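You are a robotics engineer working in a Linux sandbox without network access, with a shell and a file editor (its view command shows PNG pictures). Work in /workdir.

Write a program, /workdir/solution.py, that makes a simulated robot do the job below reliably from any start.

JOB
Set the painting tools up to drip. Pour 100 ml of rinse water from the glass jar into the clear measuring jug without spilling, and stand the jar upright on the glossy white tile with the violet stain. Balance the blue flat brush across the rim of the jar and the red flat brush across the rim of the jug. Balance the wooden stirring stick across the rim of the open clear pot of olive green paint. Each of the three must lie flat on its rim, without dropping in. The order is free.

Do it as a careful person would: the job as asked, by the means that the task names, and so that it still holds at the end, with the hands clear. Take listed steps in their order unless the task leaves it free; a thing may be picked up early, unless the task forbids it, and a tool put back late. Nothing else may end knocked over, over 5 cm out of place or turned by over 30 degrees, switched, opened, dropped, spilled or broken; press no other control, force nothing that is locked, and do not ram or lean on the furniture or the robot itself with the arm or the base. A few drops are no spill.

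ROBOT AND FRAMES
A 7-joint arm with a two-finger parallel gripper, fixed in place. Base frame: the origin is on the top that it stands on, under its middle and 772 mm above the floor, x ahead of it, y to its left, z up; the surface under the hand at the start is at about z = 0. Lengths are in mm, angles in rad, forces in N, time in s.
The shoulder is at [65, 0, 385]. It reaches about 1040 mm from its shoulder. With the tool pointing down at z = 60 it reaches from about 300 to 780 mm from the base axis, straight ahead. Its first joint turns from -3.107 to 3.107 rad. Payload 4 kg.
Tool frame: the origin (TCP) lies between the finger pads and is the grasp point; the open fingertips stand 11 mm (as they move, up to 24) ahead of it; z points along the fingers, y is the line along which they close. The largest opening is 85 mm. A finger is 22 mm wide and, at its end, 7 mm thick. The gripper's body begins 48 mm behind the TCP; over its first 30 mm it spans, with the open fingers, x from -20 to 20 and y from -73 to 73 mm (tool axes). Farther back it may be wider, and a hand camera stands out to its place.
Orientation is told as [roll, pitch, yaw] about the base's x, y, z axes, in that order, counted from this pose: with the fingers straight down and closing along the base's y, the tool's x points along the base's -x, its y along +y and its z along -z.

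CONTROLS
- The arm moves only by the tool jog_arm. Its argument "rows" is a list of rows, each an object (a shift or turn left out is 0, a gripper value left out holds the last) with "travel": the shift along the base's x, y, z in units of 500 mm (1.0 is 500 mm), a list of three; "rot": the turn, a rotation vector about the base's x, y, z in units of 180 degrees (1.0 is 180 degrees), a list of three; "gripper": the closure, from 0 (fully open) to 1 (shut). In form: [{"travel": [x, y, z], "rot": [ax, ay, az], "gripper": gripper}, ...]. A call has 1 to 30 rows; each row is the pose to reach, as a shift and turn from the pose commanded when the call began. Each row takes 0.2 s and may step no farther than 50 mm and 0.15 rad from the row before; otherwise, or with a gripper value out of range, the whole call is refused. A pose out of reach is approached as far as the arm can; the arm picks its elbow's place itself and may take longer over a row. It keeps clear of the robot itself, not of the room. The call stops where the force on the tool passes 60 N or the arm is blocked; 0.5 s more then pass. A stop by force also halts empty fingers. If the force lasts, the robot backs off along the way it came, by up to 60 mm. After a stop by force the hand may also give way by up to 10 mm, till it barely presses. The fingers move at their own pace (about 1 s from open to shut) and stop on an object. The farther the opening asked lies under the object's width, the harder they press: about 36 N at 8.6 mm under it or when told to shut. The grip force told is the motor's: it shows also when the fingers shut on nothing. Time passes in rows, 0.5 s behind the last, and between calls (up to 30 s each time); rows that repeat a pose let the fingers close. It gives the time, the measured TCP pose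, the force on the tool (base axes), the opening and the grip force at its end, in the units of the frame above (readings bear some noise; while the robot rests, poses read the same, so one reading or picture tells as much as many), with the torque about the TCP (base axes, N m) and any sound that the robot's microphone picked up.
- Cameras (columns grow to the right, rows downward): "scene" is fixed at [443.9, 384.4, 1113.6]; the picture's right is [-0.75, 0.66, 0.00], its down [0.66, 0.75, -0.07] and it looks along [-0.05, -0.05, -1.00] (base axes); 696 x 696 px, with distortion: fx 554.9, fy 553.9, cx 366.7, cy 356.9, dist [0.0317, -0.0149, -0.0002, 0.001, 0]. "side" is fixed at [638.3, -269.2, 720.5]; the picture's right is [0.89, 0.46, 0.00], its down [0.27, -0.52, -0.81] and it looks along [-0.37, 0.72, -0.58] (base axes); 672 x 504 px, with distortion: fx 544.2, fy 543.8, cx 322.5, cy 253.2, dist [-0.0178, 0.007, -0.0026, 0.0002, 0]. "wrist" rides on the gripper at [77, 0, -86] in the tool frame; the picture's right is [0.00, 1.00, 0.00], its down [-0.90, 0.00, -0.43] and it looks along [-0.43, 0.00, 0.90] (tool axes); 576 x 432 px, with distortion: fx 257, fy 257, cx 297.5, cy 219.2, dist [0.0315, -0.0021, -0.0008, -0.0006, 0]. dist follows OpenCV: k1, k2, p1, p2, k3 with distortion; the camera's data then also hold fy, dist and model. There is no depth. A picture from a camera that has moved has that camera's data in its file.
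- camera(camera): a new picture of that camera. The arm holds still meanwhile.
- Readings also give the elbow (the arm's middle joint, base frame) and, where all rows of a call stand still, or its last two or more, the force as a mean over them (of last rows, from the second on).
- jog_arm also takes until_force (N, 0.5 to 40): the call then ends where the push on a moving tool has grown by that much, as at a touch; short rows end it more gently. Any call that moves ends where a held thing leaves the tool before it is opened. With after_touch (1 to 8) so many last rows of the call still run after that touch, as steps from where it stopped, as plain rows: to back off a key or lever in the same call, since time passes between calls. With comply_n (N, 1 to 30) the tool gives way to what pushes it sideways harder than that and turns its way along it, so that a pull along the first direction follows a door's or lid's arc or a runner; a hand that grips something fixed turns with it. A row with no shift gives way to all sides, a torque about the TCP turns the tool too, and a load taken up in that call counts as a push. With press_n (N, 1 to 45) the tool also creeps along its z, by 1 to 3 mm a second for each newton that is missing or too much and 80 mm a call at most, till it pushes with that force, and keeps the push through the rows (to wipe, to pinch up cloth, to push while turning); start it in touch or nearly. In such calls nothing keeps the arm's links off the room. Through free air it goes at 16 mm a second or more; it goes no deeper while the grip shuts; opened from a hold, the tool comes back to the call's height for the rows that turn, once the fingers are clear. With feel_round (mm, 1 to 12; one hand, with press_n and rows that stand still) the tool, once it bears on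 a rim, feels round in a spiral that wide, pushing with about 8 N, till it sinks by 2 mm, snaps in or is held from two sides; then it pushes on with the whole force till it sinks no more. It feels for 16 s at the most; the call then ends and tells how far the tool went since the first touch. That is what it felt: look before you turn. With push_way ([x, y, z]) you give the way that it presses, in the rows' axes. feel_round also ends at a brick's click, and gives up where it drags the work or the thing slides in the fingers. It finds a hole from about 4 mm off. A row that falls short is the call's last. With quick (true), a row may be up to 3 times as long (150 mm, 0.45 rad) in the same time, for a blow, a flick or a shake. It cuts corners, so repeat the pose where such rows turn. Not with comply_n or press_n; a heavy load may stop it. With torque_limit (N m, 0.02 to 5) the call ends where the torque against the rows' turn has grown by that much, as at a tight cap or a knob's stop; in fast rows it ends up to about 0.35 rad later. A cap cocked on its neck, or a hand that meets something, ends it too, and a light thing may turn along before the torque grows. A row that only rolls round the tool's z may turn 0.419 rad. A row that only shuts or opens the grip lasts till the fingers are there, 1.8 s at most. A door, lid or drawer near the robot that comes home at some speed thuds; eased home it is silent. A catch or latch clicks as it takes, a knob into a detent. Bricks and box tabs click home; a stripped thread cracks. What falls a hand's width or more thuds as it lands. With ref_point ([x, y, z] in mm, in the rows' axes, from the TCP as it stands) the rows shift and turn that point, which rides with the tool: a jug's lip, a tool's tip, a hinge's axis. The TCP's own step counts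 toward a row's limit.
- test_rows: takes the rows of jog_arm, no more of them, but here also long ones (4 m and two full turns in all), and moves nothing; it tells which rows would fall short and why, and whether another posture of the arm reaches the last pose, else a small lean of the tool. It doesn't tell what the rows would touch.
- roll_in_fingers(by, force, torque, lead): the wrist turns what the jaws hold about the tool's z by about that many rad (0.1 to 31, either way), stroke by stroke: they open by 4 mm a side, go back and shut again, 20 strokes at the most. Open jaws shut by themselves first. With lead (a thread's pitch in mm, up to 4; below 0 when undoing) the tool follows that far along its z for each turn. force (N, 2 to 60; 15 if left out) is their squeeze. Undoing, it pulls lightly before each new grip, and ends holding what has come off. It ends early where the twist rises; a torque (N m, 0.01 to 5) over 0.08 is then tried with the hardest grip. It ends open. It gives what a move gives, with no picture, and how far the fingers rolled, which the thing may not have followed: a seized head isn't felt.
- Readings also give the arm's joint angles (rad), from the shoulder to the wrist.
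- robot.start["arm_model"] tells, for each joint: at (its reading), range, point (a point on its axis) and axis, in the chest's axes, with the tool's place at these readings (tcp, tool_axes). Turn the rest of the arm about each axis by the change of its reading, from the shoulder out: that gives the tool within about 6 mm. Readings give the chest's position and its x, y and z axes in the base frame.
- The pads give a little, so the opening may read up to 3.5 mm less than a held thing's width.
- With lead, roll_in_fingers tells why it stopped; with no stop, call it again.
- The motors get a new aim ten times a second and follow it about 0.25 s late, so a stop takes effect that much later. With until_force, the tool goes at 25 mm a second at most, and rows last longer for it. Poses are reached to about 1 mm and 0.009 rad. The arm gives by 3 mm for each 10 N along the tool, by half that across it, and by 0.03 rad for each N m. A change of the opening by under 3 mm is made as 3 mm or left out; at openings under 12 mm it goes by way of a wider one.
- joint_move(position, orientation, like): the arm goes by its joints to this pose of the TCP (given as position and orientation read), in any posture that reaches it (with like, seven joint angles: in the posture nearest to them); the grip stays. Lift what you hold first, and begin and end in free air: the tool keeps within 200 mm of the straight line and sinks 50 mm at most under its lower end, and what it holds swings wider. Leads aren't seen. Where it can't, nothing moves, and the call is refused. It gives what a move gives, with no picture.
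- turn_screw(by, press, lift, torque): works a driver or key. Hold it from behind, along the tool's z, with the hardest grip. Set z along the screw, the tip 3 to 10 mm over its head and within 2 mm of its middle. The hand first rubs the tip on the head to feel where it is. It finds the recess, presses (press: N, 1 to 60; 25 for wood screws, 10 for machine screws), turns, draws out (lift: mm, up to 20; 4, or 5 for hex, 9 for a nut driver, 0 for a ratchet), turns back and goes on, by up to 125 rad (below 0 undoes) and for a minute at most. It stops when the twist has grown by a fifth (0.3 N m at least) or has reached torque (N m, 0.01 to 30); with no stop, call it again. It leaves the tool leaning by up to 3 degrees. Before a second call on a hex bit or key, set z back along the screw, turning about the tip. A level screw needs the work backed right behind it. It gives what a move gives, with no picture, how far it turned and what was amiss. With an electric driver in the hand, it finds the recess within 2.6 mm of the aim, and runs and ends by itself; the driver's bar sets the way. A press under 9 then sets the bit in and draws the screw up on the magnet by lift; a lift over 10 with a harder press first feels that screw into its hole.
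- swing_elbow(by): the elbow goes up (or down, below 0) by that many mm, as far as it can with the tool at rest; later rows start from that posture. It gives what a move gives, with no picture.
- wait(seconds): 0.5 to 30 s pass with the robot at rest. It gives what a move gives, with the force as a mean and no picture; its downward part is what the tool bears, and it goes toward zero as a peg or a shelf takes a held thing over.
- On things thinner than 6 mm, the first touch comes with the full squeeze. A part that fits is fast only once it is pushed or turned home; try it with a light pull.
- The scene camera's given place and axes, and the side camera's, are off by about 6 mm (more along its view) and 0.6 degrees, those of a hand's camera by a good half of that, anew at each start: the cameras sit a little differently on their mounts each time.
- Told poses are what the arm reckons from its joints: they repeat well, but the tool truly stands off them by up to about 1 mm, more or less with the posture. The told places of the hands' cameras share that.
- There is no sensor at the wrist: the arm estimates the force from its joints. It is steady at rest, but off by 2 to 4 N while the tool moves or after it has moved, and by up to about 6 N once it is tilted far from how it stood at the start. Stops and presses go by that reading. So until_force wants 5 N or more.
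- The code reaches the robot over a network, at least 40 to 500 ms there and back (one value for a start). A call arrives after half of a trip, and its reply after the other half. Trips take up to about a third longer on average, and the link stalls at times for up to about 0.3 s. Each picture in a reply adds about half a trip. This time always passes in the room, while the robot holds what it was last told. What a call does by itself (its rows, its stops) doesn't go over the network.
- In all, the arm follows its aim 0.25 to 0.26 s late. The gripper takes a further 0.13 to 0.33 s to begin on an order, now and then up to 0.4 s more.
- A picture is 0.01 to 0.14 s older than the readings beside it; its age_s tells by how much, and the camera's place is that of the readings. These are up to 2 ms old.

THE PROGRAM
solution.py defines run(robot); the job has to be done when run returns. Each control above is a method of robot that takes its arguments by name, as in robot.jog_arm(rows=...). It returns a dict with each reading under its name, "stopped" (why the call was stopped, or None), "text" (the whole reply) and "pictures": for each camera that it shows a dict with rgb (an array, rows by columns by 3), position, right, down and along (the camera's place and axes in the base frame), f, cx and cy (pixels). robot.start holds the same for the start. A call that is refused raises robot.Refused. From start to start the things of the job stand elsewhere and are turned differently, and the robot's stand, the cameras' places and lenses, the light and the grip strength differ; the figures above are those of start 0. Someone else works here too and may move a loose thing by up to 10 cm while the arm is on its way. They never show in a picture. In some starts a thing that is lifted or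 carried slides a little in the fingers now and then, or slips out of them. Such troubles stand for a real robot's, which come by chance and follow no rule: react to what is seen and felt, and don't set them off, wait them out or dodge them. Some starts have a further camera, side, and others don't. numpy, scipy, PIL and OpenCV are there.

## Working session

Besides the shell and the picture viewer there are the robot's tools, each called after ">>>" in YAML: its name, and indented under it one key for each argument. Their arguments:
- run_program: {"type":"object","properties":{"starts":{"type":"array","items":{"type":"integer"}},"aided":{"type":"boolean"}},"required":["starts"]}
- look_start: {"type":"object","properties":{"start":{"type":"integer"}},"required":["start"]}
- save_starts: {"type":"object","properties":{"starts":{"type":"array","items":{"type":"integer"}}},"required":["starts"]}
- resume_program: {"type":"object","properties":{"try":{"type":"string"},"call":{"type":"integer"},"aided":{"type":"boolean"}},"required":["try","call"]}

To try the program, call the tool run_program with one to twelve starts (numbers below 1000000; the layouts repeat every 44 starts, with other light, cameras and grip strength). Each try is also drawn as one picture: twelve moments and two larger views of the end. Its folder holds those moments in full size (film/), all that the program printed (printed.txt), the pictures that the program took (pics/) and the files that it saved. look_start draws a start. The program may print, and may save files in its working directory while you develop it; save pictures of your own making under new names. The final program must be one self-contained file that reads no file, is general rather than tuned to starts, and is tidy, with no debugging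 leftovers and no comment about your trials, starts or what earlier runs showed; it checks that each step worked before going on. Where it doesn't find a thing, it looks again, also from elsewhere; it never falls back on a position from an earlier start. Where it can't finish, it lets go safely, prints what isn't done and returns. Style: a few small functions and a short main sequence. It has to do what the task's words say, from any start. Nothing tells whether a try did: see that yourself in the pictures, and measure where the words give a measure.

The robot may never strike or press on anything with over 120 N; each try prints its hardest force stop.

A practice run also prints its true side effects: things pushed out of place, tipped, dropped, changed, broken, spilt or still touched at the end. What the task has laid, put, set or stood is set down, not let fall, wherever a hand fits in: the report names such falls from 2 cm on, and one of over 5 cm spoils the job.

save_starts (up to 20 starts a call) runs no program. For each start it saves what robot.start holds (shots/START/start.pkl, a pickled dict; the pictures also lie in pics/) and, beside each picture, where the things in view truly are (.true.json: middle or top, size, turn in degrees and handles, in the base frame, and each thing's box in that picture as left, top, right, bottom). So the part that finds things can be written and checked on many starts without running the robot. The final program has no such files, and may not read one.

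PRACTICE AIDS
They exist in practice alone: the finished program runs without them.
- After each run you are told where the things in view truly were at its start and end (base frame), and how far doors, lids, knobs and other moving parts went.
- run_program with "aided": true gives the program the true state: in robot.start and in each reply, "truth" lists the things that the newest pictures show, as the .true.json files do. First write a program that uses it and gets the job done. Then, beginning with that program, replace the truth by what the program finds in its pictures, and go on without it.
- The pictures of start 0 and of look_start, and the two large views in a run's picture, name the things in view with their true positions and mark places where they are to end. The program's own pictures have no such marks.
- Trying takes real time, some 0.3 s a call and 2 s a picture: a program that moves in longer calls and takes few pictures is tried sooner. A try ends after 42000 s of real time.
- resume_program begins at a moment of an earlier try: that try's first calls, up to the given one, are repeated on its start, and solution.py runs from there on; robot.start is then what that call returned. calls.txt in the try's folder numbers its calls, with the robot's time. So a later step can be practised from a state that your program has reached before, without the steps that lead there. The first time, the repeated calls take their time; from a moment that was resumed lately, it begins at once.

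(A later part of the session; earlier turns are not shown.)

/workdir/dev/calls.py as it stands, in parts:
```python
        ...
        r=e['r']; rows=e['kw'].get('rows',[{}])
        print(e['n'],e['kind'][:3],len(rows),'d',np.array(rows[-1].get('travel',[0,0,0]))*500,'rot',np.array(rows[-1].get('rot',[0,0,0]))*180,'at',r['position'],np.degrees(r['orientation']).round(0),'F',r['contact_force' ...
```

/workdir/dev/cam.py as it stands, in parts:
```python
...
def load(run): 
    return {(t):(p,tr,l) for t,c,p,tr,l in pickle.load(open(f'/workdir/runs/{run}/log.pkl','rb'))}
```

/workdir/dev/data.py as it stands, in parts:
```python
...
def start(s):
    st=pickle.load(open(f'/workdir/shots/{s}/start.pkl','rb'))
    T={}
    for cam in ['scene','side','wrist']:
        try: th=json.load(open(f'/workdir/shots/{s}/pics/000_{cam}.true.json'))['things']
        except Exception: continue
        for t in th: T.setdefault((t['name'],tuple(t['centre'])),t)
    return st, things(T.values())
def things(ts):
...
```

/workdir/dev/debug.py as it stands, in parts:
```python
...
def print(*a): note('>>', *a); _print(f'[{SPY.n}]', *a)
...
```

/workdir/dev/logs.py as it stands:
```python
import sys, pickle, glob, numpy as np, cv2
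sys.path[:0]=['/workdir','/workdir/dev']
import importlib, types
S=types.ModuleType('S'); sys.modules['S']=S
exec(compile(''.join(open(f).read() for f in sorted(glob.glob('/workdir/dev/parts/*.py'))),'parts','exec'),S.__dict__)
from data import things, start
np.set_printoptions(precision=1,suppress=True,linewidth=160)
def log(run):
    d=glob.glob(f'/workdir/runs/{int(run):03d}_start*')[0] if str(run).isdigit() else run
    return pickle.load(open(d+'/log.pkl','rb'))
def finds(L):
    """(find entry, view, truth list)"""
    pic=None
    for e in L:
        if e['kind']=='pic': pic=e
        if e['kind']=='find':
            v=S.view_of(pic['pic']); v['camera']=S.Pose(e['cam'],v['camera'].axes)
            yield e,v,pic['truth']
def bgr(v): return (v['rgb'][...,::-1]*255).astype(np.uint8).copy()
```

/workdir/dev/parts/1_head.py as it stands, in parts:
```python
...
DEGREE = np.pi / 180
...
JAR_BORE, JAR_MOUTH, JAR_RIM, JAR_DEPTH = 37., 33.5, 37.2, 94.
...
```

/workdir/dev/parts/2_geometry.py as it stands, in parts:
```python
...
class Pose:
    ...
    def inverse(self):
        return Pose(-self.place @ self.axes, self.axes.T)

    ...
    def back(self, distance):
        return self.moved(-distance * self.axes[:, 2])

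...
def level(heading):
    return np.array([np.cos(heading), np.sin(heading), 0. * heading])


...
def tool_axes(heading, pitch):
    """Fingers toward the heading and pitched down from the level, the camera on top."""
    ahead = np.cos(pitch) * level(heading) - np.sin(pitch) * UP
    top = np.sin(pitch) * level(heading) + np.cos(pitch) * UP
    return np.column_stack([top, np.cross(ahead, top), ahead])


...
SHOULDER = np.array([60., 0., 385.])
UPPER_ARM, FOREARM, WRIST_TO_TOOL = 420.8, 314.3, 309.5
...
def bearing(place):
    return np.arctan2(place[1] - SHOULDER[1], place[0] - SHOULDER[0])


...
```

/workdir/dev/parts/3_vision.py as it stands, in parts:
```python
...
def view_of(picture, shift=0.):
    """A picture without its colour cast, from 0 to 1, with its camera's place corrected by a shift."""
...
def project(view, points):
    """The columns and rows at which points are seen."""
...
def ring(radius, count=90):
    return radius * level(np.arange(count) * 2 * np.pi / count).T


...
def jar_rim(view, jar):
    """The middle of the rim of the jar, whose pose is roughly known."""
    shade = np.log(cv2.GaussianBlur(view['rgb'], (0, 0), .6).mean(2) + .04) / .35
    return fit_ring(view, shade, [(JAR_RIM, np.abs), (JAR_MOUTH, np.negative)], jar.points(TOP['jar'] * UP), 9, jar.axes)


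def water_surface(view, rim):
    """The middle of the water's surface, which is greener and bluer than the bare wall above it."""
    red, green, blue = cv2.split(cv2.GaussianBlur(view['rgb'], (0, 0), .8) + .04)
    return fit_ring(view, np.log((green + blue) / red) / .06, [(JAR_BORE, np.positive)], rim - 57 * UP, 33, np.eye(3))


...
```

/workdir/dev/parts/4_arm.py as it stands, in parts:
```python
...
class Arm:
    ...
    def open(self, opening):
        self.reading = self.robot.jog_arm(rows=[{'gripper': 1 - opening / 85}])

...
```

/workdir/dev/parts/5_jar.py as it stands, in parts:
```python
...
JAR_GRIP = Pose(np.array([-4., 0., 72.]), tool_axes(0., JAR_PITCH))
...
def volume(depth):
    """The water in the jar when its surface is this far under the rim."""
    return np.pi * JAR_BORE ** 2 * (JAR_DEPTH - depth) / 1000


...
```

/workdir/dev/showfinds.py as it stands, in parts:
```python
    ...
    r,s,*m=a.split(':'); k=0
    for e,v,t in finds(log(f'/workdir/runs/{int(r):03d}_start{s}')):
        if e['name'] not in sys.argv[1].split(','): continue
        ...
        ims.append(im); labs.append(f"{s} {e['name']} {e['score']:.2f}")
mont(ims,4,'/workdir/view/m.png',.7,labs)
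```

```bash
cd /workdir; cat > dev/torque.py <<'E'
import sys; sys.path.insert(0,'/workdir/dev')
from logs import *
from scipy.spatial.transform import Rotation as R
M=pickle.load(open('/workdir/shots/0/start.pkl','rb'))['arm_model']
def fk(q):
    pts=np.array(M['point']+[M['tcp']],float); ax=np.array(M['axis'],float)
    for i in range(7):
        r=R.from_rotvec(ax[i]*(q[i]-M['at'][i])).as_matrix()
        pts[i+1:]=(pts[i+1:]-pts[i])@r.T+pts[i]; ax[i+1:]=ax[i+1:]@r.T
    return pts,ax
def torque(q,load):
    p,ax=fk(q); sh,el,wr,tcp=p[1],p[3],p[5],p[7]
    u=lambda a,b,d:a+(b-a)/np.linalg.norm(b-a)*d
    ms=[(1.1636,u(sh,el,99.6)),(1.1636,u(sh,el,328.3)),(.93,u(el,wr,75.5)),(.678,u(el,wr,272.3)),(.678,u(wr,tcp,45.5)),(.5,u(wr,tcp,135.7)),(1.05,u(wr,tcp,215)),(load,tcp)]
    return sum(np.cross((x-sh)/1000,[0,0,-9.81*m])@ax[1] for m,x in ms)
if __name__=='__main__':
  rows=[]
  for d in sorted(glob.glob('/workdir/runs/01[23]_start*')):
    L=log(d); cmd=None
    prev=None
    for e in L:
        if e['kind'] not in('jog_arm','joint_move','wait'): continue
        r=e['r']; pos=np.array(r['position'])
        if e['kind']=='joint_move': cmd=np.array(e['kw']['position'])
        elif e['kind']=='jog_arm' and cmd is not None: cmd=cmd+500*np.array(e['kw']['rows'][-1].get('travel',[0,0,0]))
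        if cmd is None: cmd=pos
        held=73<r['finger_gap']<83
        if not (r['stopped'] and 'asked' in r['stopped']):
            rows.append((torque(r['joint angles'],.4*held),held,pos[2]-cmd[2],d[-11:],e['n'],e['kind'],np.hypot(pos[0]-60,pos[1]),pos[2],bool(r['stopped']),r['contact_force'][2]))
        if r['stopped'] or 'out of reach' in r['text']: cmd=pos
  rows.sort(key=lambda r:-r[0])
  for r in rows[:130]: print('%.1f held %d dz %.1f %s %d %s r %.0f z %.0f stop %d Fz %.1f'%r)
E
python dev/torque.py
```

```text
35.5 held 1 dz -58.8 013_start22 196 jog_arm r 953 z 80 stop 1 Fz -1.5
35.5 held 1 dz 0.0 013_start22 197 wait r 953 z 80 stop 0 Fz -0.7
35.4 held 1 dz -61.9 013_start22 216 jog_arm r 952 z 77 stop 1 Fz -1.2
35.4 held 1 dz 0.0 013_start22 217 wait r 951 z 77 stop 0 Fz -1.5
35.4 held 1 dz -57.1 013_start22 206 jog_arm r 950 z 82 stop 1 Fz -2.3
35.4 held 1 dz -0.9 013_start22 207 wait r 950 z 81 stop 0 Fz -1.6
35.3 held 1 dz -57.3 013_start34 311 jog_arm r 950 z 82 stop 1 Fz -1.9
35.3 held 1 dz -56.9 013_start34 321 jog_arm r 951 z 82 stop 1 Fz -2.0
35.3 held 1 dz -0.1 013_start34 312 wait r 950 z 82 stop 0 Fz -1.3
35.3 held 1 dz -3.6 013_start34 322 wait r 950 z 78 stop 0 Fz -1.4
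35.3 held 1 dz -62.1 013_start34 331 jog_arm r 949 z 77 stop 1 Fz -2.7
35.3 held 1 dz -0.4 013_start34 332 wait r 949 z 76 stop 0 Fz -2.6
35.1 held 1 dz -21.0 013_start20 121 jog_arm r 953 z 231 stop 0 Fz -1.5
35.0 held 1 dz -33.9 013_start20 122 jog_arm r 950 z 199 stop 1 Fz 0.1
35.0 held 1 dz -1.9 013_start20 123 wait r 949 z 197 stop 0 Fz -1.0
34.9 held 1 dz 1.4 /013_start1 126 jog_arm r 931 z 237 stop 0 Fz -1.0
34.9 held 1 dz 0.0 013_start20 93 wait r 923 z 216 stop 0 Fz -0.7
34.9 held 1 dz -10.0 013_start20 108 jog_arm r 950 z 242 stop 0 Fz -1.1
34.9 held 1 dz -37.9 013_start20 92 jog_arm r 923 z 216 stop 1 Fz -0.3
34.9 held 1 dz -3.7 /013_start1 122 jog_arm r 931 z 249 stop 0 Fz -1.9
34.9 held 1 dz -29.4 013_start20 109 jog_arm r 947 z 203 stop 1 Fz -1.4
34.9 held 1 dz -0.2 013_start20 110 wait r 947 z 202 stop 0 Fz -1.5
34.8 held 1 dz -9.3 013_start20 88 jog_arm r 927 z 244 stop 0 Fz -1.5
34.8 held 1 dz -6.6 013_start20 94 jog_arm r 921 z 243 stop 0 Fz -1.4
34.8 held 1 dz -9.1 013_start20 95 wait r 921 z 241 stop 0 Fz -1.3
34.8 held 1 dz -17.0 013_start20 90 wait r 925 z 217 stop 0 Fz -2.1
34.8 held 1 dz -16.1 013_start20 89 jog_arm r 925 z 218 stop 0 Fz -3.1
34.8 held 1 dz 2.4 /013_start1 124 wait r 932 z 229 stop 0 Fz -2.3
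34.8 held 1 dz -149.7 013_start22 218 jog_arm r 922 z 100 stop 1 Fz 2.3
34.8 held 1 dz -2.1 /013_start1 123 jog_arm r 930 z 225 stop 0 Fz -0.8
34.7 held 1 dz -154.0 013_start22 198 jog_arm r 921 z 96 stop 1 Fz 2.8
34.7 held 1 dz -147.2 013_start22 208 jog_arm r 921 z 103 stop 1 Fz 2.0
34.6 held 1 dz -13.5 013_start20 124 jog_arm r 920 z 236 stop 0 Fz -2.6
34.5 held 1 dz -153.5 013_start34 313 jog_arm r 919 z 96 stop 1 Fz -1.1
34.5 held 1 dz -157.2 013_start34 323 jog_arm r 918 z 93 stop 1 Fz -0.8
34.5 held 1 dz -18.9 /013_start1 97 jog_arm r 931 z 231 stop 0 Fz -1.2
34.5 held 1 dz -19.8 /013_start1 98 wait r 931 z 230 stop 0 Fz -0.1
34.4 held 1 dz -163.5 013_start34 333 jog_arm r 915 z 86 stop 1 Fz -2.1
34.4 held 1 dz -0.5 /013_start1 113 wait r 931 z 250 stop 0 Fz -0.8
34.3 held 1 dz 0.2 /013_start1 112 jog_arm r 931 z 250 stop 0 Fz 0.2
34.3 held 1 dz 0.8 013_start20 112 wait r 919 z 251 stop 0 Fz -1.7
34.3 held 1 dz -0.9 013_start20 111 jog_arm r 919 z 249 stop 0 Fz -2.4
34.1 held 1 dz 0.5 /013_start7 118 jog_arm r 868 z 250 stop 0 Fz -3.4
34.1 held 1 dz 0.4 /013_start7 119 wait r 868 z 250 stop 0 Fz -3.5
34.1 held 1 dz 5.4 /013_start1 93 jog_arm r 934 z 257 stop 0 Fz -0.9
34.1 held 1 dz -0.1 /013_start7 103 jog_arm r 867 z 250 stop 0 Fz -3.3
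34.1 held 1 dz -0.6 /013_start7 104 wait r 867 z 249 stop 0 Fz -3.2
34.0 held 1 dz 0.0 /013_start1 107 jog_arm r 931 z 252 stop 0 Fz -3.0
34.0 held 1 dz 1.9 /013_start1 111 jog_arm r 930 z 237 stop 0 Fz -0.9
34.0 held 1 dz -1.5 /013_start7 147 wait r 867 z 248 stop 0 Fz -2.8
34.0 held 1 dz -1.9 /013_start7 146 jog_arm r 867 z 248 stop 0 Fz -2.7
34.0 held 1 dz -1.0 /013_start7 132 jog_arm r 867 z 249 stop 0 Fz -4.4
34.0 held 1 dz 0.2 /013_start7 161 wait r 867 z 250 stop 0 Fz -3.0
34.0 held 1 dz 0.2 /013_start7 162 jog_arm r 867 z 250 stop 0 Fz -3.0
34.0 held 1 dz 0.2 /013_start7 163 wait r 867 z 250 stop 0 Fz -3.0
34.0 held 1 dz -1.7 /013_start7 133 wait r 867 z 248 stop 0 Fz -4.4
33.9 held 1 dz 0.1 /013_start7 178 wait r 867 z 250 stop 0 Fz -2.7
33.9 held 1 dz 0.1 /013_start7 177 jog_arm r 867 z 250 stop 0 Fz -2.4
33.9 held 1 dz 0.4 /013_start7 160 jog_arm r 867 z 250 stop 0 Fz -2.8
33.9 held 1 dz -1.3 /013_start1 94 jog_arm r 933 z 231 stop 0 Fz -1.6
33.9 held 1 dz -0.6 /013_start1 95 wait r 933 z 231 stop 0 Fz -1.5
33.8 held 1 dz 1.7 /013_start1 108 jog_arm r 930 z 234 stop 0 Fz -4.0
33.8 held 1 dz 2.0 /013_start1 109 wait r 930 z 234 stop 0 Fz -3.6
33.8 held 1 dz 0.5 /013_start1 128 wait r 904 z 250 stop 0 Fz 0.7
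33.8 held 1 dz 0.7 /013_start1 127 jog_arm r 904 z 251 stop 0 Fz 0.2
33.2 held 1 dz -1.9 /013_start7 128 jog_arm r 868 z 250 stop 0 Fz -1.7
33.2 held 1 dz 0.7 /013_start7 117 jog_arm r 868 z 236 stop 0 Fz -2.6
33.2 held 1 dz -1.3 /013_start7 142 jog_arm r 868 z 251 stop 0 Fz -2.9
33.2 held 1 dz -0.1 /013_start7 176 jog_arm r 867 z 236 stop 0 Fz -2.1
33.2 held 1 dz -0.4 /013_start7 172 jog_arm r 867 z 252 stop 0 Fz -1.4
33.2 held 1 dz -0.7 /013_start7 156 jog_arm r 867 z 254 stop 0 Fz -3.7
33.1 held 1 dz 0.2 /013_start7 113 jog_arm r 867 z 253 stop 0 Fz -2.8
33.1 held 1 dz 0.8 /013_start7 102 jog_arm r 866 z 236 stop 0 Fz -2.1
33.1 held 1 dz -0.5 /013_start7 86 jog_arm r 867 z 252 stop 0 Fz -2.3
33.0 held 1 dz 0.1 /013_start7 98 jog_arm r 867 z 253 stop 0 Fz -2.4
33.0 held 1 dz -0.8 /013_start7 90 jog_arm r 866 z 252 stop 0 Fz -2.5
32.8 held 1 dz -0.4 /013_start7 87 jog_arm r 867 z 233 stop 0 Fz -1.5
32.8 held 1 dz -0.4 /013_start7 88 wait r 867 z 233 stop 0 Fz -1.4
32.8 held 1 dz -0.3 /013_start7 100 wait r 866 z 233 stop 0 Fz -1.5
32.8 held 1 dz -0.4 /013_start7 99 jog_arm r 866 z 233 stop 0 Fz -1.4
32.6 held 1 dz 0.0 /013_start7 157 jog_arm r 868 z 228 stop 0 Fz -1.5
32.6 held 1 dz -0.2 /013_start7 158 wait r 868 z 228 stop 0 Fz -1.5
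32.5 held 1 dz 0.6 /013_start7 173 jog_arm r 867 z 226 stop 0 Fz -1.5
32.5 held 1 dz 0.2 /013_start7 174 wait r 867 z 226 stop 0 Fz -2.3
32.5 held 1 dz 0.1 /013_start7 144 wait r 867 z 226 stop 0 Fz -1.3
32.5 held 1 dz 0.4 /013_start7 143 jog_arm r 867 z 226 stop 0 Fz -1.3
32.5 held 1 dz 0.0 /013_start7 115 wait r 867 z 227 stop 0 Fz -0.8
32.5 held 1 dz 1.3 /013_start1 88 jog_arm r 826 z 251 stop 0 Fz -1.9
32.5 held 1 dz -1.7 /013_start7 130 wait r 868 z 224 stop 0 Fz -1.4
32.5 held 1 dz -0.4 /013_start7 114 jog_arm r 867 z 227 stop 0 Fz -0.9
32.5 held 1 dz 0.8 /013_start1 89 wait r 826 z 251 stop 0 Fz -2.0
32.4 held 1 dz -1.7 /013_start7 129 jog_arm r 867 z 224 stop 0 Fz -1.2
32.4 held 1 dz -1.9 /013_start1 103 wait r 826 z 248 stop 0 Fz -1.8
32.4 held 1 dz -1.3 /013_start1 102 jog_arm r 826 z 249 stop 0 Fz -1.5
32.3 held 1 dz -0.2 /013_start1 117 jog_arm r 824 z 250 stop 0 Fz -1.4
32.3 held 1 dz -0.2 /013_start1 118 wait r 824 z 250 stop 0 Fz -1.1
32.0 held 1 dz 12.5 013_start20 99 jog_arm r 821 z 262 stop 0 Fz 3.9
32.0 held 1 dz 0.5 013_start20 84 wait r 819 z 250 stop 0 Fz -2.8
32.0 held 1 dz 1.9 013_start20 100 wait r 820 z 252 stop 0 Fz -2.3
31.9 held 1 dz 0.7 013_start20 83 jog_arm r 819 z 251 stop 0 Fz -0.5
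31.6 held 1 dz 0.6 013_start20 104 wait r 820 z 251 stop 0 Fz -2.4
31.6 held 1 dz 0.5 013_start20 103 jog_arm r 819 z 250 stop 0 Fz -3.1
31.4 held 1 dz -1.1 /013_start7 124 wait r 782 z 249 stop 0 Fz -2.9
31.4 held 1 dz -1.1 /013_start7 123 jog_arm r 782 z 249 stop 0 Fz -2.9
31.4 held 1 dz 0.3 /013_start7 168 wait r 782 z 250 stop 0 Fz -1.4
31.4 held 1 dz 0.1 /013_start7 167 jog_arm r 781 z 250 stop 0 Fz -2.2
31.4 held 1 dz -1.1 /013_start7 138 wait r 781 z 249 stop 0 Fz -3.3
31.4 held 1 dz -0.2 /013_start7 137 jog_arm r 781 z 250 stop 0 Fz -3.6
31.3 held 1 dz 1.2 /013_start7 151 jog_arm r 782 z 251 stop 0 Fz -1.9
31.3 held 1 dz -1.3 /013_start7 152 wait r 781 z 249 stop 0 Fz -2.6
31.3 held 1 dz -0.4 /013_start7 81 jog_arm r 781 z 250 stop 0 Fz -4.9
31.3 held 1 dz -0.3 /013_start7 108 jog_arm r 781 z 250 stop 0 Fz -2.2
31.3 held 1 dz -0.2 /013_start7 109 wait r 781 z 250 stop 0 Fz -2.2
31.3 held 1 dz -0.3 /013_start7 82 wait r 781 z 250 stop 0 Fz -4.9
31.3 held 1 dz 0.1 /013_start7 93 jog_arm r 781 z 250 stop 0 Fz -2.6
31.2 held 0 dz -0.1 /013_start1 461 jog_arm r 915 z 175 stop 0 Fz 1.8
31.2 held 0 dz 0.9 /013_start1 460 jog_arm r 915 z 176 stop 0 Fz 1.5
31.2 held 1 dz 0.1 /013_start7 94 wait r 781 z 250 stop 0 Fz -2.3
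31.2 held 0 dz 0.9 /013_start1 459 jog_arm r 915 z 181 stop 0 Fz 0.7
31.2 held 0 dz -1.5 /013_start1 456 jog_arm r 915 z 198 stop 0 Fz 1.4
31.2 held 0 dz -0.7 /013_start1 457 wait r 915 z 199 stop 0 Fz 1.3
31.1 held 0 dz 0.1 /013_start1 455 jog_arm r 914 z 234 stop 0 Fz 0.9
31.0 held 1 dz 1.8 013_start20 116 jog_arm r 820 z 252 stop 0 Fz -0.1
31.0 held 1 dz 1.8 013_start20 117 wait r 820 z 252 stop 0 Fz -0.1
30.3 held 0 dz 0.7 013_start20 407 jog_arm r 920 z 231 stop 0 Fz 2.0
30.3 held 0 dz 0.7 013_start20 408 wait r 919 z 231 stop 0 Fz 1.5
30.3 held 0 dz 0.7 013_start20 410 wait r 919 z 231 stop 0 Fz 1.5
30.2 held 0 dz -0.4 /013_start1 463 jog_arm r 895 z 258 stop 0 Fz 1.2
30.2 held 0 dz -0.1 /013_start1 462 jog_arm r 895 z 258 stop 0 Fz 1.1
30.1 held 0 dz 0.5 013_start20 412 jog_arm r 919 z 310 stop 0 Fz 1.7
```

```bash
cd /workdir; cat dev/data.py; cat dev/t_plan.py | head -60; python - <<'E'
import sys; sys.path.insert(0,'/workdir/dev')
from logs import *
for s in range(44):
    T=things(s)
    print(s,{k:int(np.hypot(v[0][0]-60,v[0][1])) if not isinstance(v,dict) else v for k,v in T.items()} if s else T)
E
```

```text
import pickle, json, numpy as np, glob
def start(s):
    st=pickle.load(open(f'/workdir/shots/{s}/start.pkl','rb'))
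    T={}
    for cam in ['scene','side','wrist']:
        try: th=json.load(open(f'/workdir/shots/{s}/pics/000_{cam}.true.json'))['things']
        except Exception: continue
        for t in th: T.setdefault((t['name'],tuple(t['centre'])),t)
    return st, things(T.values())
def things(ts):
    out={}; br=[]
    for t in ts:
        n=t['name']; c=np.array(t['centre'][:2],float)
        if 'yaw' not in t: continue
        y=np.radians(t['yaw'])
        if n=='rinse jar': out['jar']=(c,y)
        if n=='measuring jug': out['jug']=(c-14*np.array([np.cos(y),np.sin(y)]),y+np.pi)
        if n=='mixing tile': out['tile']=(c,y)
        if n=='stirring stick': out['stick']=(c,y)
        if n=='pot of olive paint': out['pot']=(c,y)
        if n=='flat brush': br.append((c,y))
    if len(br)==2:
        a,b=br
        # blue lies on the side of the table's front edge, where the jar is
        ref=out.get('jar',out.get('pot'))[0]; m=(a[1]+b[1])/2 if abs(a[1]-b[1])<1 else (a[1]+b[1])/2+np.pi
        n=np.array([-np.sin(m),np.cos(m)])
        if abs((a[0]-ref)@n)>abs((b[0]-ref)@n): a,b=b,a
        out['blue'],out['red']=a,b
    return out
import sys,time; sys.path.insert(0,'dev')
for f in ['1_head','2_geometry']: exec(open(f'dev/parts/{f}.py').read())
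from data import start
def obst(T,*skip):
    return np.array(STAND+[(*p.points([a,0,0])[:2],*p.points([b,0,0])[:2],r,p.place[2]+TOP[n]) for n,p in T.items() if n not in skip for a,b,r in BULK[n]],float)
def pour_pose(jug,grip,heading,side,tilt,gap,balls):
    way=level(heading+side); axes=turn(tilt*np.cross(UP,way))@turn(heading*UP)
    lip=axes@(35*level(side)+100*UP)
    pose=Pose(jug.place+22*way-lip,axes)@grip
    low=(pose.points(balls[:,:3])[:,2]-balls[:,3]).min()
    return pose.moved((145+gap-low)*UP)
for s in range(44):
    st,T=start(s); T={k:upright([*p,0],y) for k,(p,y) in T.items()}; out=[]
    for pitch in (35,40,45):
        grip=Pose(np.array([-4.,0,72]),tool_axes(0,pitch*DEGREE)); balls=held_balls('jar',grip); O=obst(T,'jar')
        def m(o): c,p=min(o,key=lambda x:x[0]); return f'{c:4.1f}{str(p):10s}'
        def g(a):
            p=upright(T['jar'].place,bearing(T['jar'].place)+a*DEGREE)@grip
            return effort([overhead(p.back(100),310),p.back(100),p,overhead(p,250)],balls,O)
        def pour(a,side):
            return effort([pour_pose(T['jug'],grip,bearing(T['jug'].place)+a*DEGREE,side*DEGREE,t*DEGREE,gap,balls) for t,gap in((35,25),(55,8),(75,8))],balls,obst(T,'jar','jug'))+(side/60)**2
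        def tile(a,short):
            b=bearing(T['tile'].place); p=upright(T['tile'].place+8*UP-short*level(b),b+a*DEGREE)@grip
            return effort([overhead(p.moved(30*UP),250),p.moved(30*UP),p,p.back(90)],balls,obst(T,'jar','tile'))+(short/15)**2
        A=range(-120,121,15)
        out.append(m((g(a),a) for a in A)[:9]+m((pour(a,sd),(a,sd)) for a in A for sd in(0,30,-30,45,-45,60,-60,75,-75,90,-90))+m((tile(a,sh),(a,sh)) for a in A for sh in(0,8,16,24,32)))
    print(f'{s:2d}',' | '.join(out),flush=True)Traceback (most recent call last):
  File "<stdin>", line 4, in <module>
  File "/workdir/dev/data.py", line 12, in things
    for t in ts:
             ^^
TypeError: 'int' object is not iterable
```

```bash
cd /workdir; python - <<'E'
import sys; sys.path.insert(0,'/workdir/dev')
from logs import *
for s in range(60):
    st,T=start(s)
    print(s,' '.join(f'{k} {int(np.hypot(v[0][0]-60,v[0][1]))}' for k,v in sorted(T.items())), 'tile rel yaw %.0f'%((np.degrees(T['tile'][1]-S.bearing(T['tile'][0]))+45)%90-45), 'side' if 'side' in st['pictures'] else '')
E
```

```text
0 blue 723 jar 491 jug 335 pot 676 red 727 stick 557 tile 826 tile rel yaw -43 side
1 blue 364 jar 583 jug 935 pot 646 red 377 stick 571 tile 288 tile rel yaw -43 side
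2 blue 771 jar 652 jug 434 pot 656 red 775 stick 603 tile 801 tile rel yaw -5 side
3 blue 723 jar 567 jug 408 pot 551 red 727 stick 575 tile 725 tile rel yaw -26 side
4 blue 712 jar 541 jug 308 pot 502 red 713 stick 537 tile 738 tile rel yaw 17 side
5 blue 771 jar 604 jug 324 pot 534 red 776 stick 630 tile 809 tile rel yaw 34 side
6 blue 674 jar 463 jug 242 pot 634 red 680 stick 486 tile 914 tile rel yaw 32 side
7 blue 317 jar 699 jug 869 pot 551 red 338 stick 530 tile 334 tile rel yaw 41 side
8 blue 317 jar 502 jug 855 pot 712 red 338 stick 530 tile 316 tile rel yaw -10 side
9 blue 771 jar 591 jug 390 pot 566 red 776 stick 603 tile 778 tile rel yaw 21 side
10 blue 723 jar 721 jug 224 pot 588 red 727 stick 549 tile 906 tile rel yaw 11 side
11 blue 712 jar 550 jug 382 pot 508 red 713 stick 533 tile 817 tile rel yaw 23 side
12 blue 771 jar 691 jug 346 pot 529 red 776 stick 613 tile 939 tile rel yaw -18 side
13 blue 771 jar 577 jug 257 pot 693 red 776 stick 566 tile 968 tile rel yaw -34 side
14 blue 771 jar 587 jug 393 pot 575 red 776 stick 710 tile 942 tile rel yaw -32 side
15 blue 771 jar 612 jug 270 pot 556 red 776 stick 615 tile 802 tile rel yaw 25 side
16 blue 761 jar 628 jug 245 pot 518 red 761 stick 583 tile 779 tile rel yaw 14 side
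17 blue 761 jar 522 jug 264 pot 635 red 761 stick 583 tile 835 tile rel yaw -42 side
18 blue 771 jar 694 jug 220 pot 595 red 775 stick 603 tile 873 tile rel yaw -11 side
19 blue 761 jar 609 jug 247 pot 606 red 761 stick 589 tile 856 tile rel yaw -38 side
20 blue 348 jar 642 jug 931 pot 482 red 367 stick 674 tile 251 tile rel yaw -7 side
21 blue 761 jar 561 jug 260 pot 583 red 761 stick 583 tile 909 tile rel yaw -25 side
22 blue 761 jar 723 jug 471 pot 602 red 761 stick 583 tile 991 tile rel yaw -16 side
23 blue 751 jar 590 jug 249 pot 543 red 745 stick 559 tile 849 tile rel yaw 14 side
24 blue 712 jar 543 jug 275 pot 538 red 713 stick 537 tile 951 tile rel yaw 18 side
25 blue 761 jar 590 jug 327 pot 589 red 761 stick 593 tile 814 tile rel yaw 21 side
26 blue 751 jar 569 jug 237 pot 645 red 745 stick 552 tile 813 tile rel yaw 9 side
27 blue 771 jar 598 jug 266 pot 597 red 776 stick 501 tile 958 tile rel yaw 26 side
28 blue 771 jar 539 jug 330 pot 608 red 776 stick 573 tile 895 tile rel yaw -23 side
29 blue 712 jar 783 jug 287 pot 475 red 713 stick 530 tile 953 tile rel yaw -8 side
30 blue 771 jar 544 jug 305 pot 559 red 775 stick 603 tile 763 tile rel yaw -17 side
31 blue 771 jar 511 jug 322 pot 533 red 775 stick 600 tile 980 tile rel yaw -12 side
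32 blue 771 jar 487 jug 266 pot 520 red 775 stick 603 tile 930 tile rel yaw -32 side
33 blue 723 jar 585 jug 442 pot 627 red 727 stick 557 tile 831 tile rel yaw 0 side
34 blue 761 jar 599 jug 327 pot 561 red 761 stick 484 tile 976 tile rel yaw 10 side
35 blue 407 jar 403 jug 945 pot 711 red 419 stick 626 tile 241 tile rel yaw -33 side
36 blue 771 jar 560 jug 315 pot 581 red 776 stick 603 tile 991 tile rel yaw 33 side
37 blue 761 jar 615 jug 360 pot 527 red 761 stick 583 tile 871 tile rel yaw -14 side
38 blue 761 jar 572 jug 272 pot 618 red 761 stick 583 tile 768 tile rel yaw 13 side
39 blue 771 jar 680 jug 319 pot 626 red 776 stick 574 tile 955 tile rel yaw -19 side
40 blue 723 jar 585 jug 359 pot 537 red 727 stick 557 tile 763 tile rel yaw 23 side
41 blue 761 jar 523 jug 234 pot 378 red 761 stick 583 tile 788 tile rel yaw -40 side
42 blue 771 jar 566 jug 390 pot 601 red 776 stick 603 tile 893 tile rel yaw -9 side
43 blue 745 jar 512 jug 308 pot 541 red 747 stick 567 tile 742 tile rel yaw 3 side
44 blue 723 jar 491 jug 335 pot 676 red 727 stick 557 tile 826 tile rel yaw -43 side
45 blue 364 jar 584 jug 936 pot 646 red 377 stick 571 tile 288 tile rel yaw -43 side
46 blue 771 jar 652 jug 434 pot 656 red 775 stick 603 tile 801 tile rel yaw -5 side
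47 blue 723 jar 567 jug 408 pot 551 red 727 stick 575 tile 725 tile rel yaw -26 side
48 blue 712 jar 541 jug 308 pot 502 red 713 stick 537 tile 738 tile rel yaw 17 side
49 blue 771 jar 604 jug 324 pot 534 red 776 stick 630 tile 809 tile rel yaw 34 side
50 blue 674 jar 463 jug 242 pot 634 red 680 stick 486 tile 914 tile rel yaw 32 side
51 blue 317 jar 699 jug 869 pot 551 red 338 stick 530 tile 334 tile rel yaw 41 side
52 blue 317 jar 502 jug 855 pot 712 red 338 stick 530 tile 316 tile rel yaw -10 side
53 blue 771 jar 591 jug 390 pot 566 red 776 stick 603 tile 778 tile rel yaw 21 side
54 blue 723 jar 721 jug 224 pot 588 red 727 stick 549 tile 906 tile rel yaw 11 side
55 blue 712 jar 550 jug 382 pot 508 red 713 stick 533 tile 817 tile rel yaw 23 side
56 blue 771 jar 691 jug 346 pot 529 red 776 stick 613 tile 939 tile rel yaw -18 side
57 blue 771 jar 577 jug 257 pot 693 red 776 stick 566 tile 968 tile rel yaw -34 side
58 blue 771 jar 587 jug 393 pot 575 red 775 stick 710 tile 942 tile rel yaw -32 side
59 blue 771 jar 612 jug 270 pot 556 red 776 stick 615 tile 802 tile rel yaw 25 side
```

```bash
cd /workdir; cat > dev/t_load.py <<'E'
import sys; sys.path.insert(0,'/workdir/dev')
from logs import *
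from S import *
def T(pose,sw,load=.4):
    reach=pose.back(WRIST_TO_TOOL).place-SHOULDER; span=np.linalg.norm(reach)
    if span>733: return np.nan,span,0
    ahead,side=reach/span,level(bearing(reach+SHOULDER)+np.pi/2)
    along=(UPPER_ARM**2-FOREARM**2+span**2)/(2*span)
    e=along*ahead+np.sqrt(UPPER_ARM**2-along**2)*(np.cos(sw)*np.cross(ahead,side)+np.sin(sw)*side)
    m=(1.981*e+1.989*reach+(1.049+load)*(pose.place-SHOULDER))*.00981
    return m[:2]@e[:2]/np.linalg.norm(e[:2]),span,e[2]+385
if __name__=='__main__':
  for r in (920,958):
    for z in (80,110,140):
      for p in (35,25,20,15,10,0):
        pose=Pose(np.array([60+r-4,0,z]),tool_axes(0,p*DEGREE))
        print(r,z,p,'span %.0f'%T(pose,0)[1],' '.join('%.1f(%.0f)'%T(pose,s*DEGREE)[::2] for s in (0,30,60,90,120,180)))
E
python dev/t_load.py
```

```text
920 80 35 span 675 34.0(452) 33.7(433) 33.0(381) 32.4(310) 32.3(240) 33.0(169)
920 80 25 span 659 33.5(437) 33.1(416) 32.1(360) 31.3(282) 31.0(205) 31.9(127)
920 80 20 span 656 33.4(423) 32.9(402) 31.9(345) 30.9(267) 30.6(189) 31.4(111)
920 80 15 span 657 33.2(405) 32.8(385) 31.7(329) 30.6(252) 30.2(176) 31.1(99)
920 80 10 span 661 33.1(384) 32.7(364) 31.6(310) 30.5(237) 30.0(163) 30.8(90)
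920 80 0 span 679 33.0(331) 32.6(314) 31.6(269) 30.5(207) 30.0(144) 30.5(82)
920 110 35 span 670 33.9(476) 33.6(456) 32.9(402) 32.3(328) 32.3(254) 33.1(180)
920 110 25 span 652 33.5(463) 33.0(441) 32.0(381) 31.2(300) 31.1(218) 32.0(136)
920 110 20 span 648 33.3(450) 32.8(428) 31.8(367) 30.8(285) 30.6(202) 31.6(119)
920 110 15 span 647 33.2(433) 32.7(411) 31.6(351) 30.5(269) 30.2(187) 31.2(105)
920 110 10 span 650 33.1(413) 32.6(392) 31.5(333) 30.4(254) 29.9(174) 30.9(95)
920 110 0 span 666 33.0(363) 32.6(344) 31.5(293) 30.4(223) 29.8(153) 30.6(83)
920 140 35 span 666 33.8(498) 33.5(478) 32.8(422) 32.3(345) 32.4(269) 33.2(192)
920 140 25 span 646 33.4(488) 32.9(465) 31.9(402) 31.2(317) 31.1(232) 32.2(147)
920 140 20 span 640 33.2(476) 32.7(453) 31.6(389) 30.8(302) 30.6(215) 31.7(129)
920 140 15 span 639 33.1(460) 32.6(437) 31.5(373) 30.5(287) 30.2(200) 31.3(113)
920 140 10 span 640 33.1(441) 32.5(418) 31.4(356) 30.3(271) 29.9(186) 31.0(101)
920 140 0 span 654 33.0(394) 32.5(373) 31.4(317) 30.2(240) 29.7(163) 30.6(87)
958 80 35 span 712 35.4(400) 35.2(388) 34.9(356) 34.6(311) 34.6(267) 34.8(222)
958 80 25 span 696 34.9(397) 34.6(382) 34.0(341) 33.5(284) 33.4(227) 33.7(170)
958 80 20 span 692 34.7(386) 34.4(370) 33.7(328) 33.1(269) 32.9(211) 33.3(152)
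958 80 15 span 693 34.5(369) 34.2(354) 33.5(312) 32.9(254) 32.6(197) 33.0(139)
958 80 10 span 696 34.4(348) 34.1(333) 33.4(293) 32.7(239) 32.4(185) 32.7(130)
958 80 0 span 713 34.1(289) 33.9(278) 33.4(249) 32.9(209) 32.6(169) 32.6(129)
958 110 35 span 707 35.4(427) 35.2(414) 34.8(378) 34.6(329) 34.5(280) 34.8(230)
958 110 25 span 689 34.8(425) 34.6(408) 33.9(363) 33.4(301) 33.3(239) 33.8(177)
958 110 20 span 684 34.7(415) 34.3(397) 33.6(350) 33.0(286) 32.9(222) 33.4(158)
958 110 15 span 683 34.5(399) 34.2(382) 33.4(335) 32.7(271) 32.5(207) 33.0(143)
958 110 10 span 686 34.4(380) 34.1(363) 33.3(318) 32.6(256) 32.3(194) 32.8(132)
958 110 0 span 701 34.2(327) 34.0(313) 33.3(276) 32.6(226) 32.3(175) 32.6(125)
958 140 35 span 704 35.3(450) 35.1(436) 34.8(398) 34.5(346) 34.5(294) 34.9(241)
958 140 25 span 683 34.8(451) 34.5(433) 33.8(384) 33.3(318) 33.3(252) 33.9(186)
958 140 20 span 678 34.6(441) 34.3(423) 33.5(372) 32.9(304) 32.8(235) 33.5(166)
958 140 15 span 675 34.5(427) 34.1(409) 33.3(358) 32.6(288) 32.5(219) 33.1(150)
958 140 10 span 677 34.4(409) 34.0(391) 33.2(341) 32.5(273) 32.2(205) 32.8(137)
958 140 0 span 689 34.3(360) 34.0(344) 33.2(301) 32.5(242) 32.2(183) 32.6(125)
```

```bash
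cd /workdir; grep -h "gauge" runs/013_start{7,33,34}/trace.txt | cut -c1-150; cat > dev/gauges.py <<'E'
import sys; sys.path.insert(0,'/workdir/dev')
from logs import *
import re
from scipy.spatial.transform import Rotation
def gauges(d):
    """(n, view, tool pose) for each gauge picture of a run"""
    L=log(d); tr=open(d+'/trace.txt').read()
    ns=[int(x) for x in re.findall(r'\[(\d+) \d+s\] gauge',tr)]
    m=re.findall(r'calibrate \[(.*?)\]',tr); shift=np.array(m[-1].split(),float)
    last=None
    for e in L:
        if 'r' in e: last=e['r']
        if e['kind']=='pic' and e['n'] in ns:
            tool=S.Pose(np.array(last['position'],float),Rotation.from_euler('xyz',last['orientation']).as_matrix()*S.FINGERS_DOWN)
            yield e['n'],S.view_of(e['pic'],tool.axes@shift),tool
if __name__=='__main__':
    ims=[]
    for a in sys.argv[1:]:
        r,s,*k=a.split(':'); G=list(gauges(f'/workdir/runs/{int(r):03d}_start{s}'))
        for i in (map(int,k[0].split(',')) if k else range(len(G))):
            n,v,t=G[i]; im=bgr(v)[120:,100:500].copy(); cv2.putText(im,f'{r}:{s} n{n}',(5,20),0,.6,(0,0,255),2); ims.append(im)
    while len(ims)%4: ims.append(ims[0]*0)
    cv2.imwrite('/workdir/view/m.png',np.vstack([np.hstack(ims[i:i+4]) for i in range(0,len(ims),4)]))
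E
python dev/gauges.py 13:33:0,1,2,3 13:7:0,1,2,3 13:34:0,1,2,3
```

```text
[75 170s] gauge water 218.4 grip [-3.9 -0.  70.8] az0 pitch35 roll-0 exact pitch 34.88 roll -0.13 skew [-0.1  0.1 -0.2]
[78 175s] gauge water 217.8 grip [-3.8 -0.  71.2] az0 pitch35 roll-0 exact pitch 34.77 roll -0.22 skew [-0.1  0.1 -0.2]
[105 213s] gauge water 136.2 grip [-3.8 -0.1 70.7] az0 pitch34 roll-0 exact pitch 34.19 roll -0.12 skew [-0.1  0.1 -0.2]
[120 236s] gauge water 128.3 grip [-3.6  0.3 71. ] az0 pitch34 roll-0 exact pitch 34.10 roll -0.15 skew [-0.1  0.1 -0.2]
[134 255s] gauge water 128.5 grip [-3.8 -0.  70.9] az0 pitch34 roll-0 exact pitch 34.17 roll -0.24 skew [-0.1  0.1 -0.2]
[148 275s] gauge water 139.8 grip [-3.   0.3 73.6] az0 pitch35 roll-0 exact pitch 34.60 roll -0.09 skew [-0.1  0.1 -0.2]
[164 296s] gauge water 128.8 grip [-3.9  0.3 71. ] az0 pitch34 roll-0 exact pitch 34.21 roll -0.19 skew [-0.1  0.1 -0.2]
[179 318s] gauge water 124.0 grip [-3.7  0.2 71.1] az0 pitch34 roll-0 exact pitch 34.15 roll -0.14 skew [-0.1  0.1 -0.2]
[75 149s] gauge water 234.1 grip [-4.   1.3 74.8] az-0 pitch35 roll0 exact pitch 34.88 roll 0.00 skew [-0.4  0.1 -0.6]
[78 153s] gauge water 238.9 grip [-1.9  0.  71.4] az-2 pitch30 roll2 exact pitch 29.87 roll 2.42 skew [-0.4  0.1 -0.6]
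[109 195s] gauge water 188.8 grip [-3.7  1.7 72.9] az-5 pitch34 roll0 exact pitch 33.89 roll 0.47 skew [-0.4  0.1 -0.6]
[143 239s] gauge water 195.2 grip [-3.8  1.1 74.3] az-1 pitch34 roll0 exact pitch 34.38 roll 0.17 skew [-0.4  0.1 -0.6]
[185 297s] gauge water 180.1 grip [-3.8  0.9 71.3] az-0 pitch34 roll0 exact pitch 33.82 roll 0.09 skew [-0.4  0.1 -0.6]
[263 443s] gauge water 179.0 grip [-3.6  0.9 71. ] az-0 pitch34 roll0 exact pitch 33.85 roll 0.23 skew [-0.4  0.1 -0.6]
[286 480s] gauge water 151.6 grip [-3.6  0.8 71.2] az-0 pitch34 roll0 exact pitch 33.72 roll 0.22 skew [-0.4  0.1 -0.6]
[309 515s] gauge water 145.8 grip [-3.6  0.8 71.2] az-1 pitch34 roll0 exact pitch 33.78 roll 0.19 skew [-0.4  0.1 -0.6]
[367 627s] gauge water 140.9 grip [-4.7  0.  71.7] az-0 pitch35 roll-0 exact pitch 35.06 roll -0.11 skew [-0.4  0.1 -0.6]
[75 153s] gauge water 218.5 grip [-4.9  1.7 71.4] az0 pitch35 roll-0 exact pitch 34.88 roll -0.20 skew [-0.7  0.6 -1. ]
[78 157s] gauge water 215.3 grip [-4.8  1.2 71.4] az-0 pitch35 roll0 exact pitch 35.24 roll 0.49 skew [-0.7  0.6 -1. ]
[93 180s] gauge water 134.0 grip [-4.   1.1 71.5] az-1 pitch34 roll-0 exact pitch 33.90 roll -0.05 skew [-0.7  0.6 -1. ]
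[129 253s] gauge water 144.1 grip [-5.1  1.  74.1] az0 pitch34 roll-0 exact pitch 33.94 roll -0.32 skew [-0.7  0.6 -1. ]
[143 270s] gauge water 144.2 grip [-5.1  1.2 74.2] az1 pitch34 roll-0 exact pitch 33.95 roll -0.42 skew [-0.7  0.6 -1. ]
[157 287s] gauge water 144.0 grip [-5.   1.4 73.9] az1 pitch34 roll-0 exact pitch 34.02 roll -0.39 skew [-0.7  0.6 -1. ]
[173 306s] gauge water 143.8 grip [-4.9  1.2 74.1] az1 pitch34 roll-0 exact pitch 33.99 roll -0.39 skew [-0.7  0.6 -1. ]
[187 322s] gauge water 131.6 grip [-4.8  1.1 71. ] az1 pitch33 roll-1 exact pitch 33.40 roll -0.54 skew [-0.7  0.6 -1. ]
[201 341s] gauge water 142.4 grip [-5.   1.1 73.6] az1 pitch34 roll-0 exact pitch 33.92 roll -0.38 skew [-0.7  0.6 -1. ]
[215 359s] gauge water 144.0 grip [-5.1  1.2 74.3] az1 pitch34 roll-0 exact pitch 33.96 roll -0.38 skew [-0.7  0.6 -1. ]
[230 380s] gauge water 127.0 grip [-5.   0.9 71.2] az1 pitch33 roll-1 exact pitch 33.41 roll -0.60 skew [-0.7  0.6 -1. ]
[246 399s] gauge water 125.6 grip [-5.2  1.2 70.9] az1 pitch33 roll-1 exact pitch 33.40 roll -0.53 skew [-0.7  0.6 -1. ]
[260 418s] gauge water 125.5 grip [-5.2  1.3 71. ] az1 pitch33 roll-1 exact pitch 33.29 roll -0.53 skew [-0.7  0.6 -1. ]
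[274 437s] gauge water 124.9 grip [-5.2  1.1 70.8] az1 pitch33 roll-1 exact pitch 33.42 roll -0.55 skew [-0.7  0.6 -1. ]
[289 457s] gauge water 125.4 grip [-5.1  0.8 71. ] az1 pitch33 roll-1 exact pitch 33.27 roll -0.57 skew [-0.7  0.6 -1. ]
[303 476s] gauge water 124.0 grip [-5.3  1.2 71. ] az1 pitch33 roll-1 exact pitch 33.42 roll -0.58 skew [-0.7  0.6 -1. ]
```

View /workdir/view/m.png

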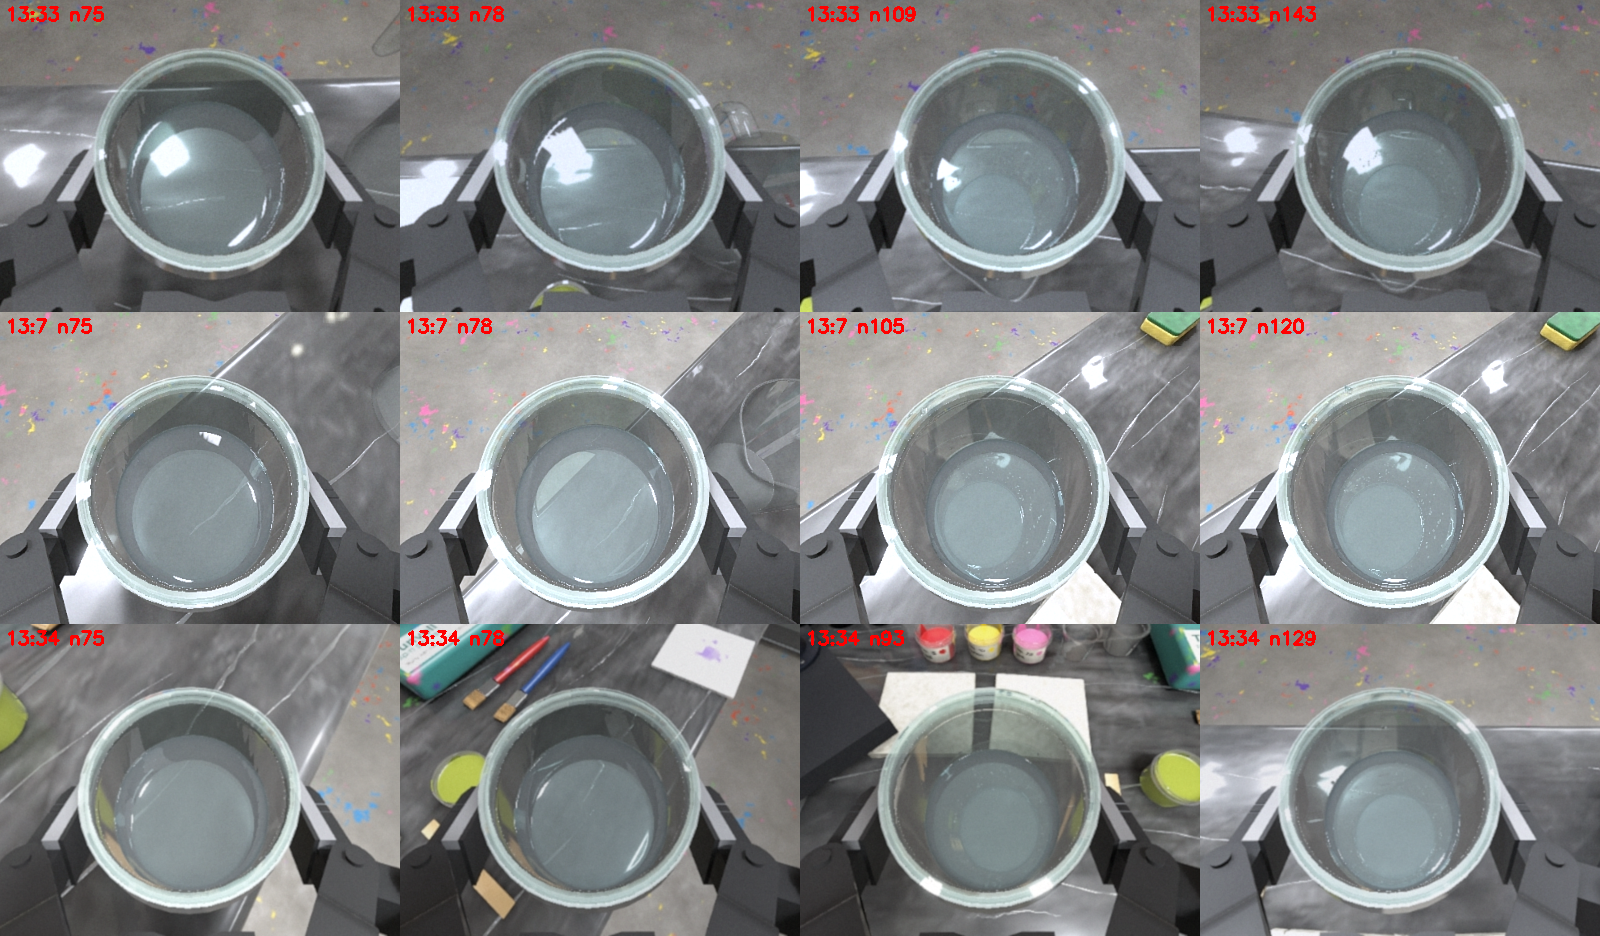

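```bash
cd /workdir; cat > dev/t_rim.py <<'E'
from gauges import *
from S import *
ims=[]
for a in sys.argv[1:]:
    r,s,k=a.split(':'); G=list(gauges(f'/workdir/runs/{int(r):03d}_start{s}'))
    for i in map(int,k.split(',')):
        n,v,t=G[i]; jar=t@JAR_GRIP.inverse()
        rim=jar_rim(v,jar); w=water_surface(v,rim)
        im=cv2.resize(bgr(v)[150:420,160:440],None,fx=3,fy=3,interpolation=cv2.INTER_CUBIC)
        for c,rad,col in((rim,JAR_RIM,(0,0,255)),(rim,JAR_MOUTH,(0,0,255)),(w,JAR_BORE,(0,255,255))):
            for p in project(v,c+ring(rad,60)): cv2.circle(im,tuple(np.int32((p-[160,150]+.5)*3)),1,col,-1)
        cv2.putText(im,f'{s} n{n} rim {(rim-jar.place)[2]:.1f} w {volume(np.linalg.norm(rim-w)):.0f}',(5,20),0,.8,(0,0,255),2); ims.append(im)
cv2.imwrite('/workdir/view/m.png',np.vstack([np.hstack(ims[i:i+2]) for i in range(0,len(ims),2)]))
E
cd dev; python t_rim.py 13:33:0,2 13:34:2,3
```

```text
(no output)
```

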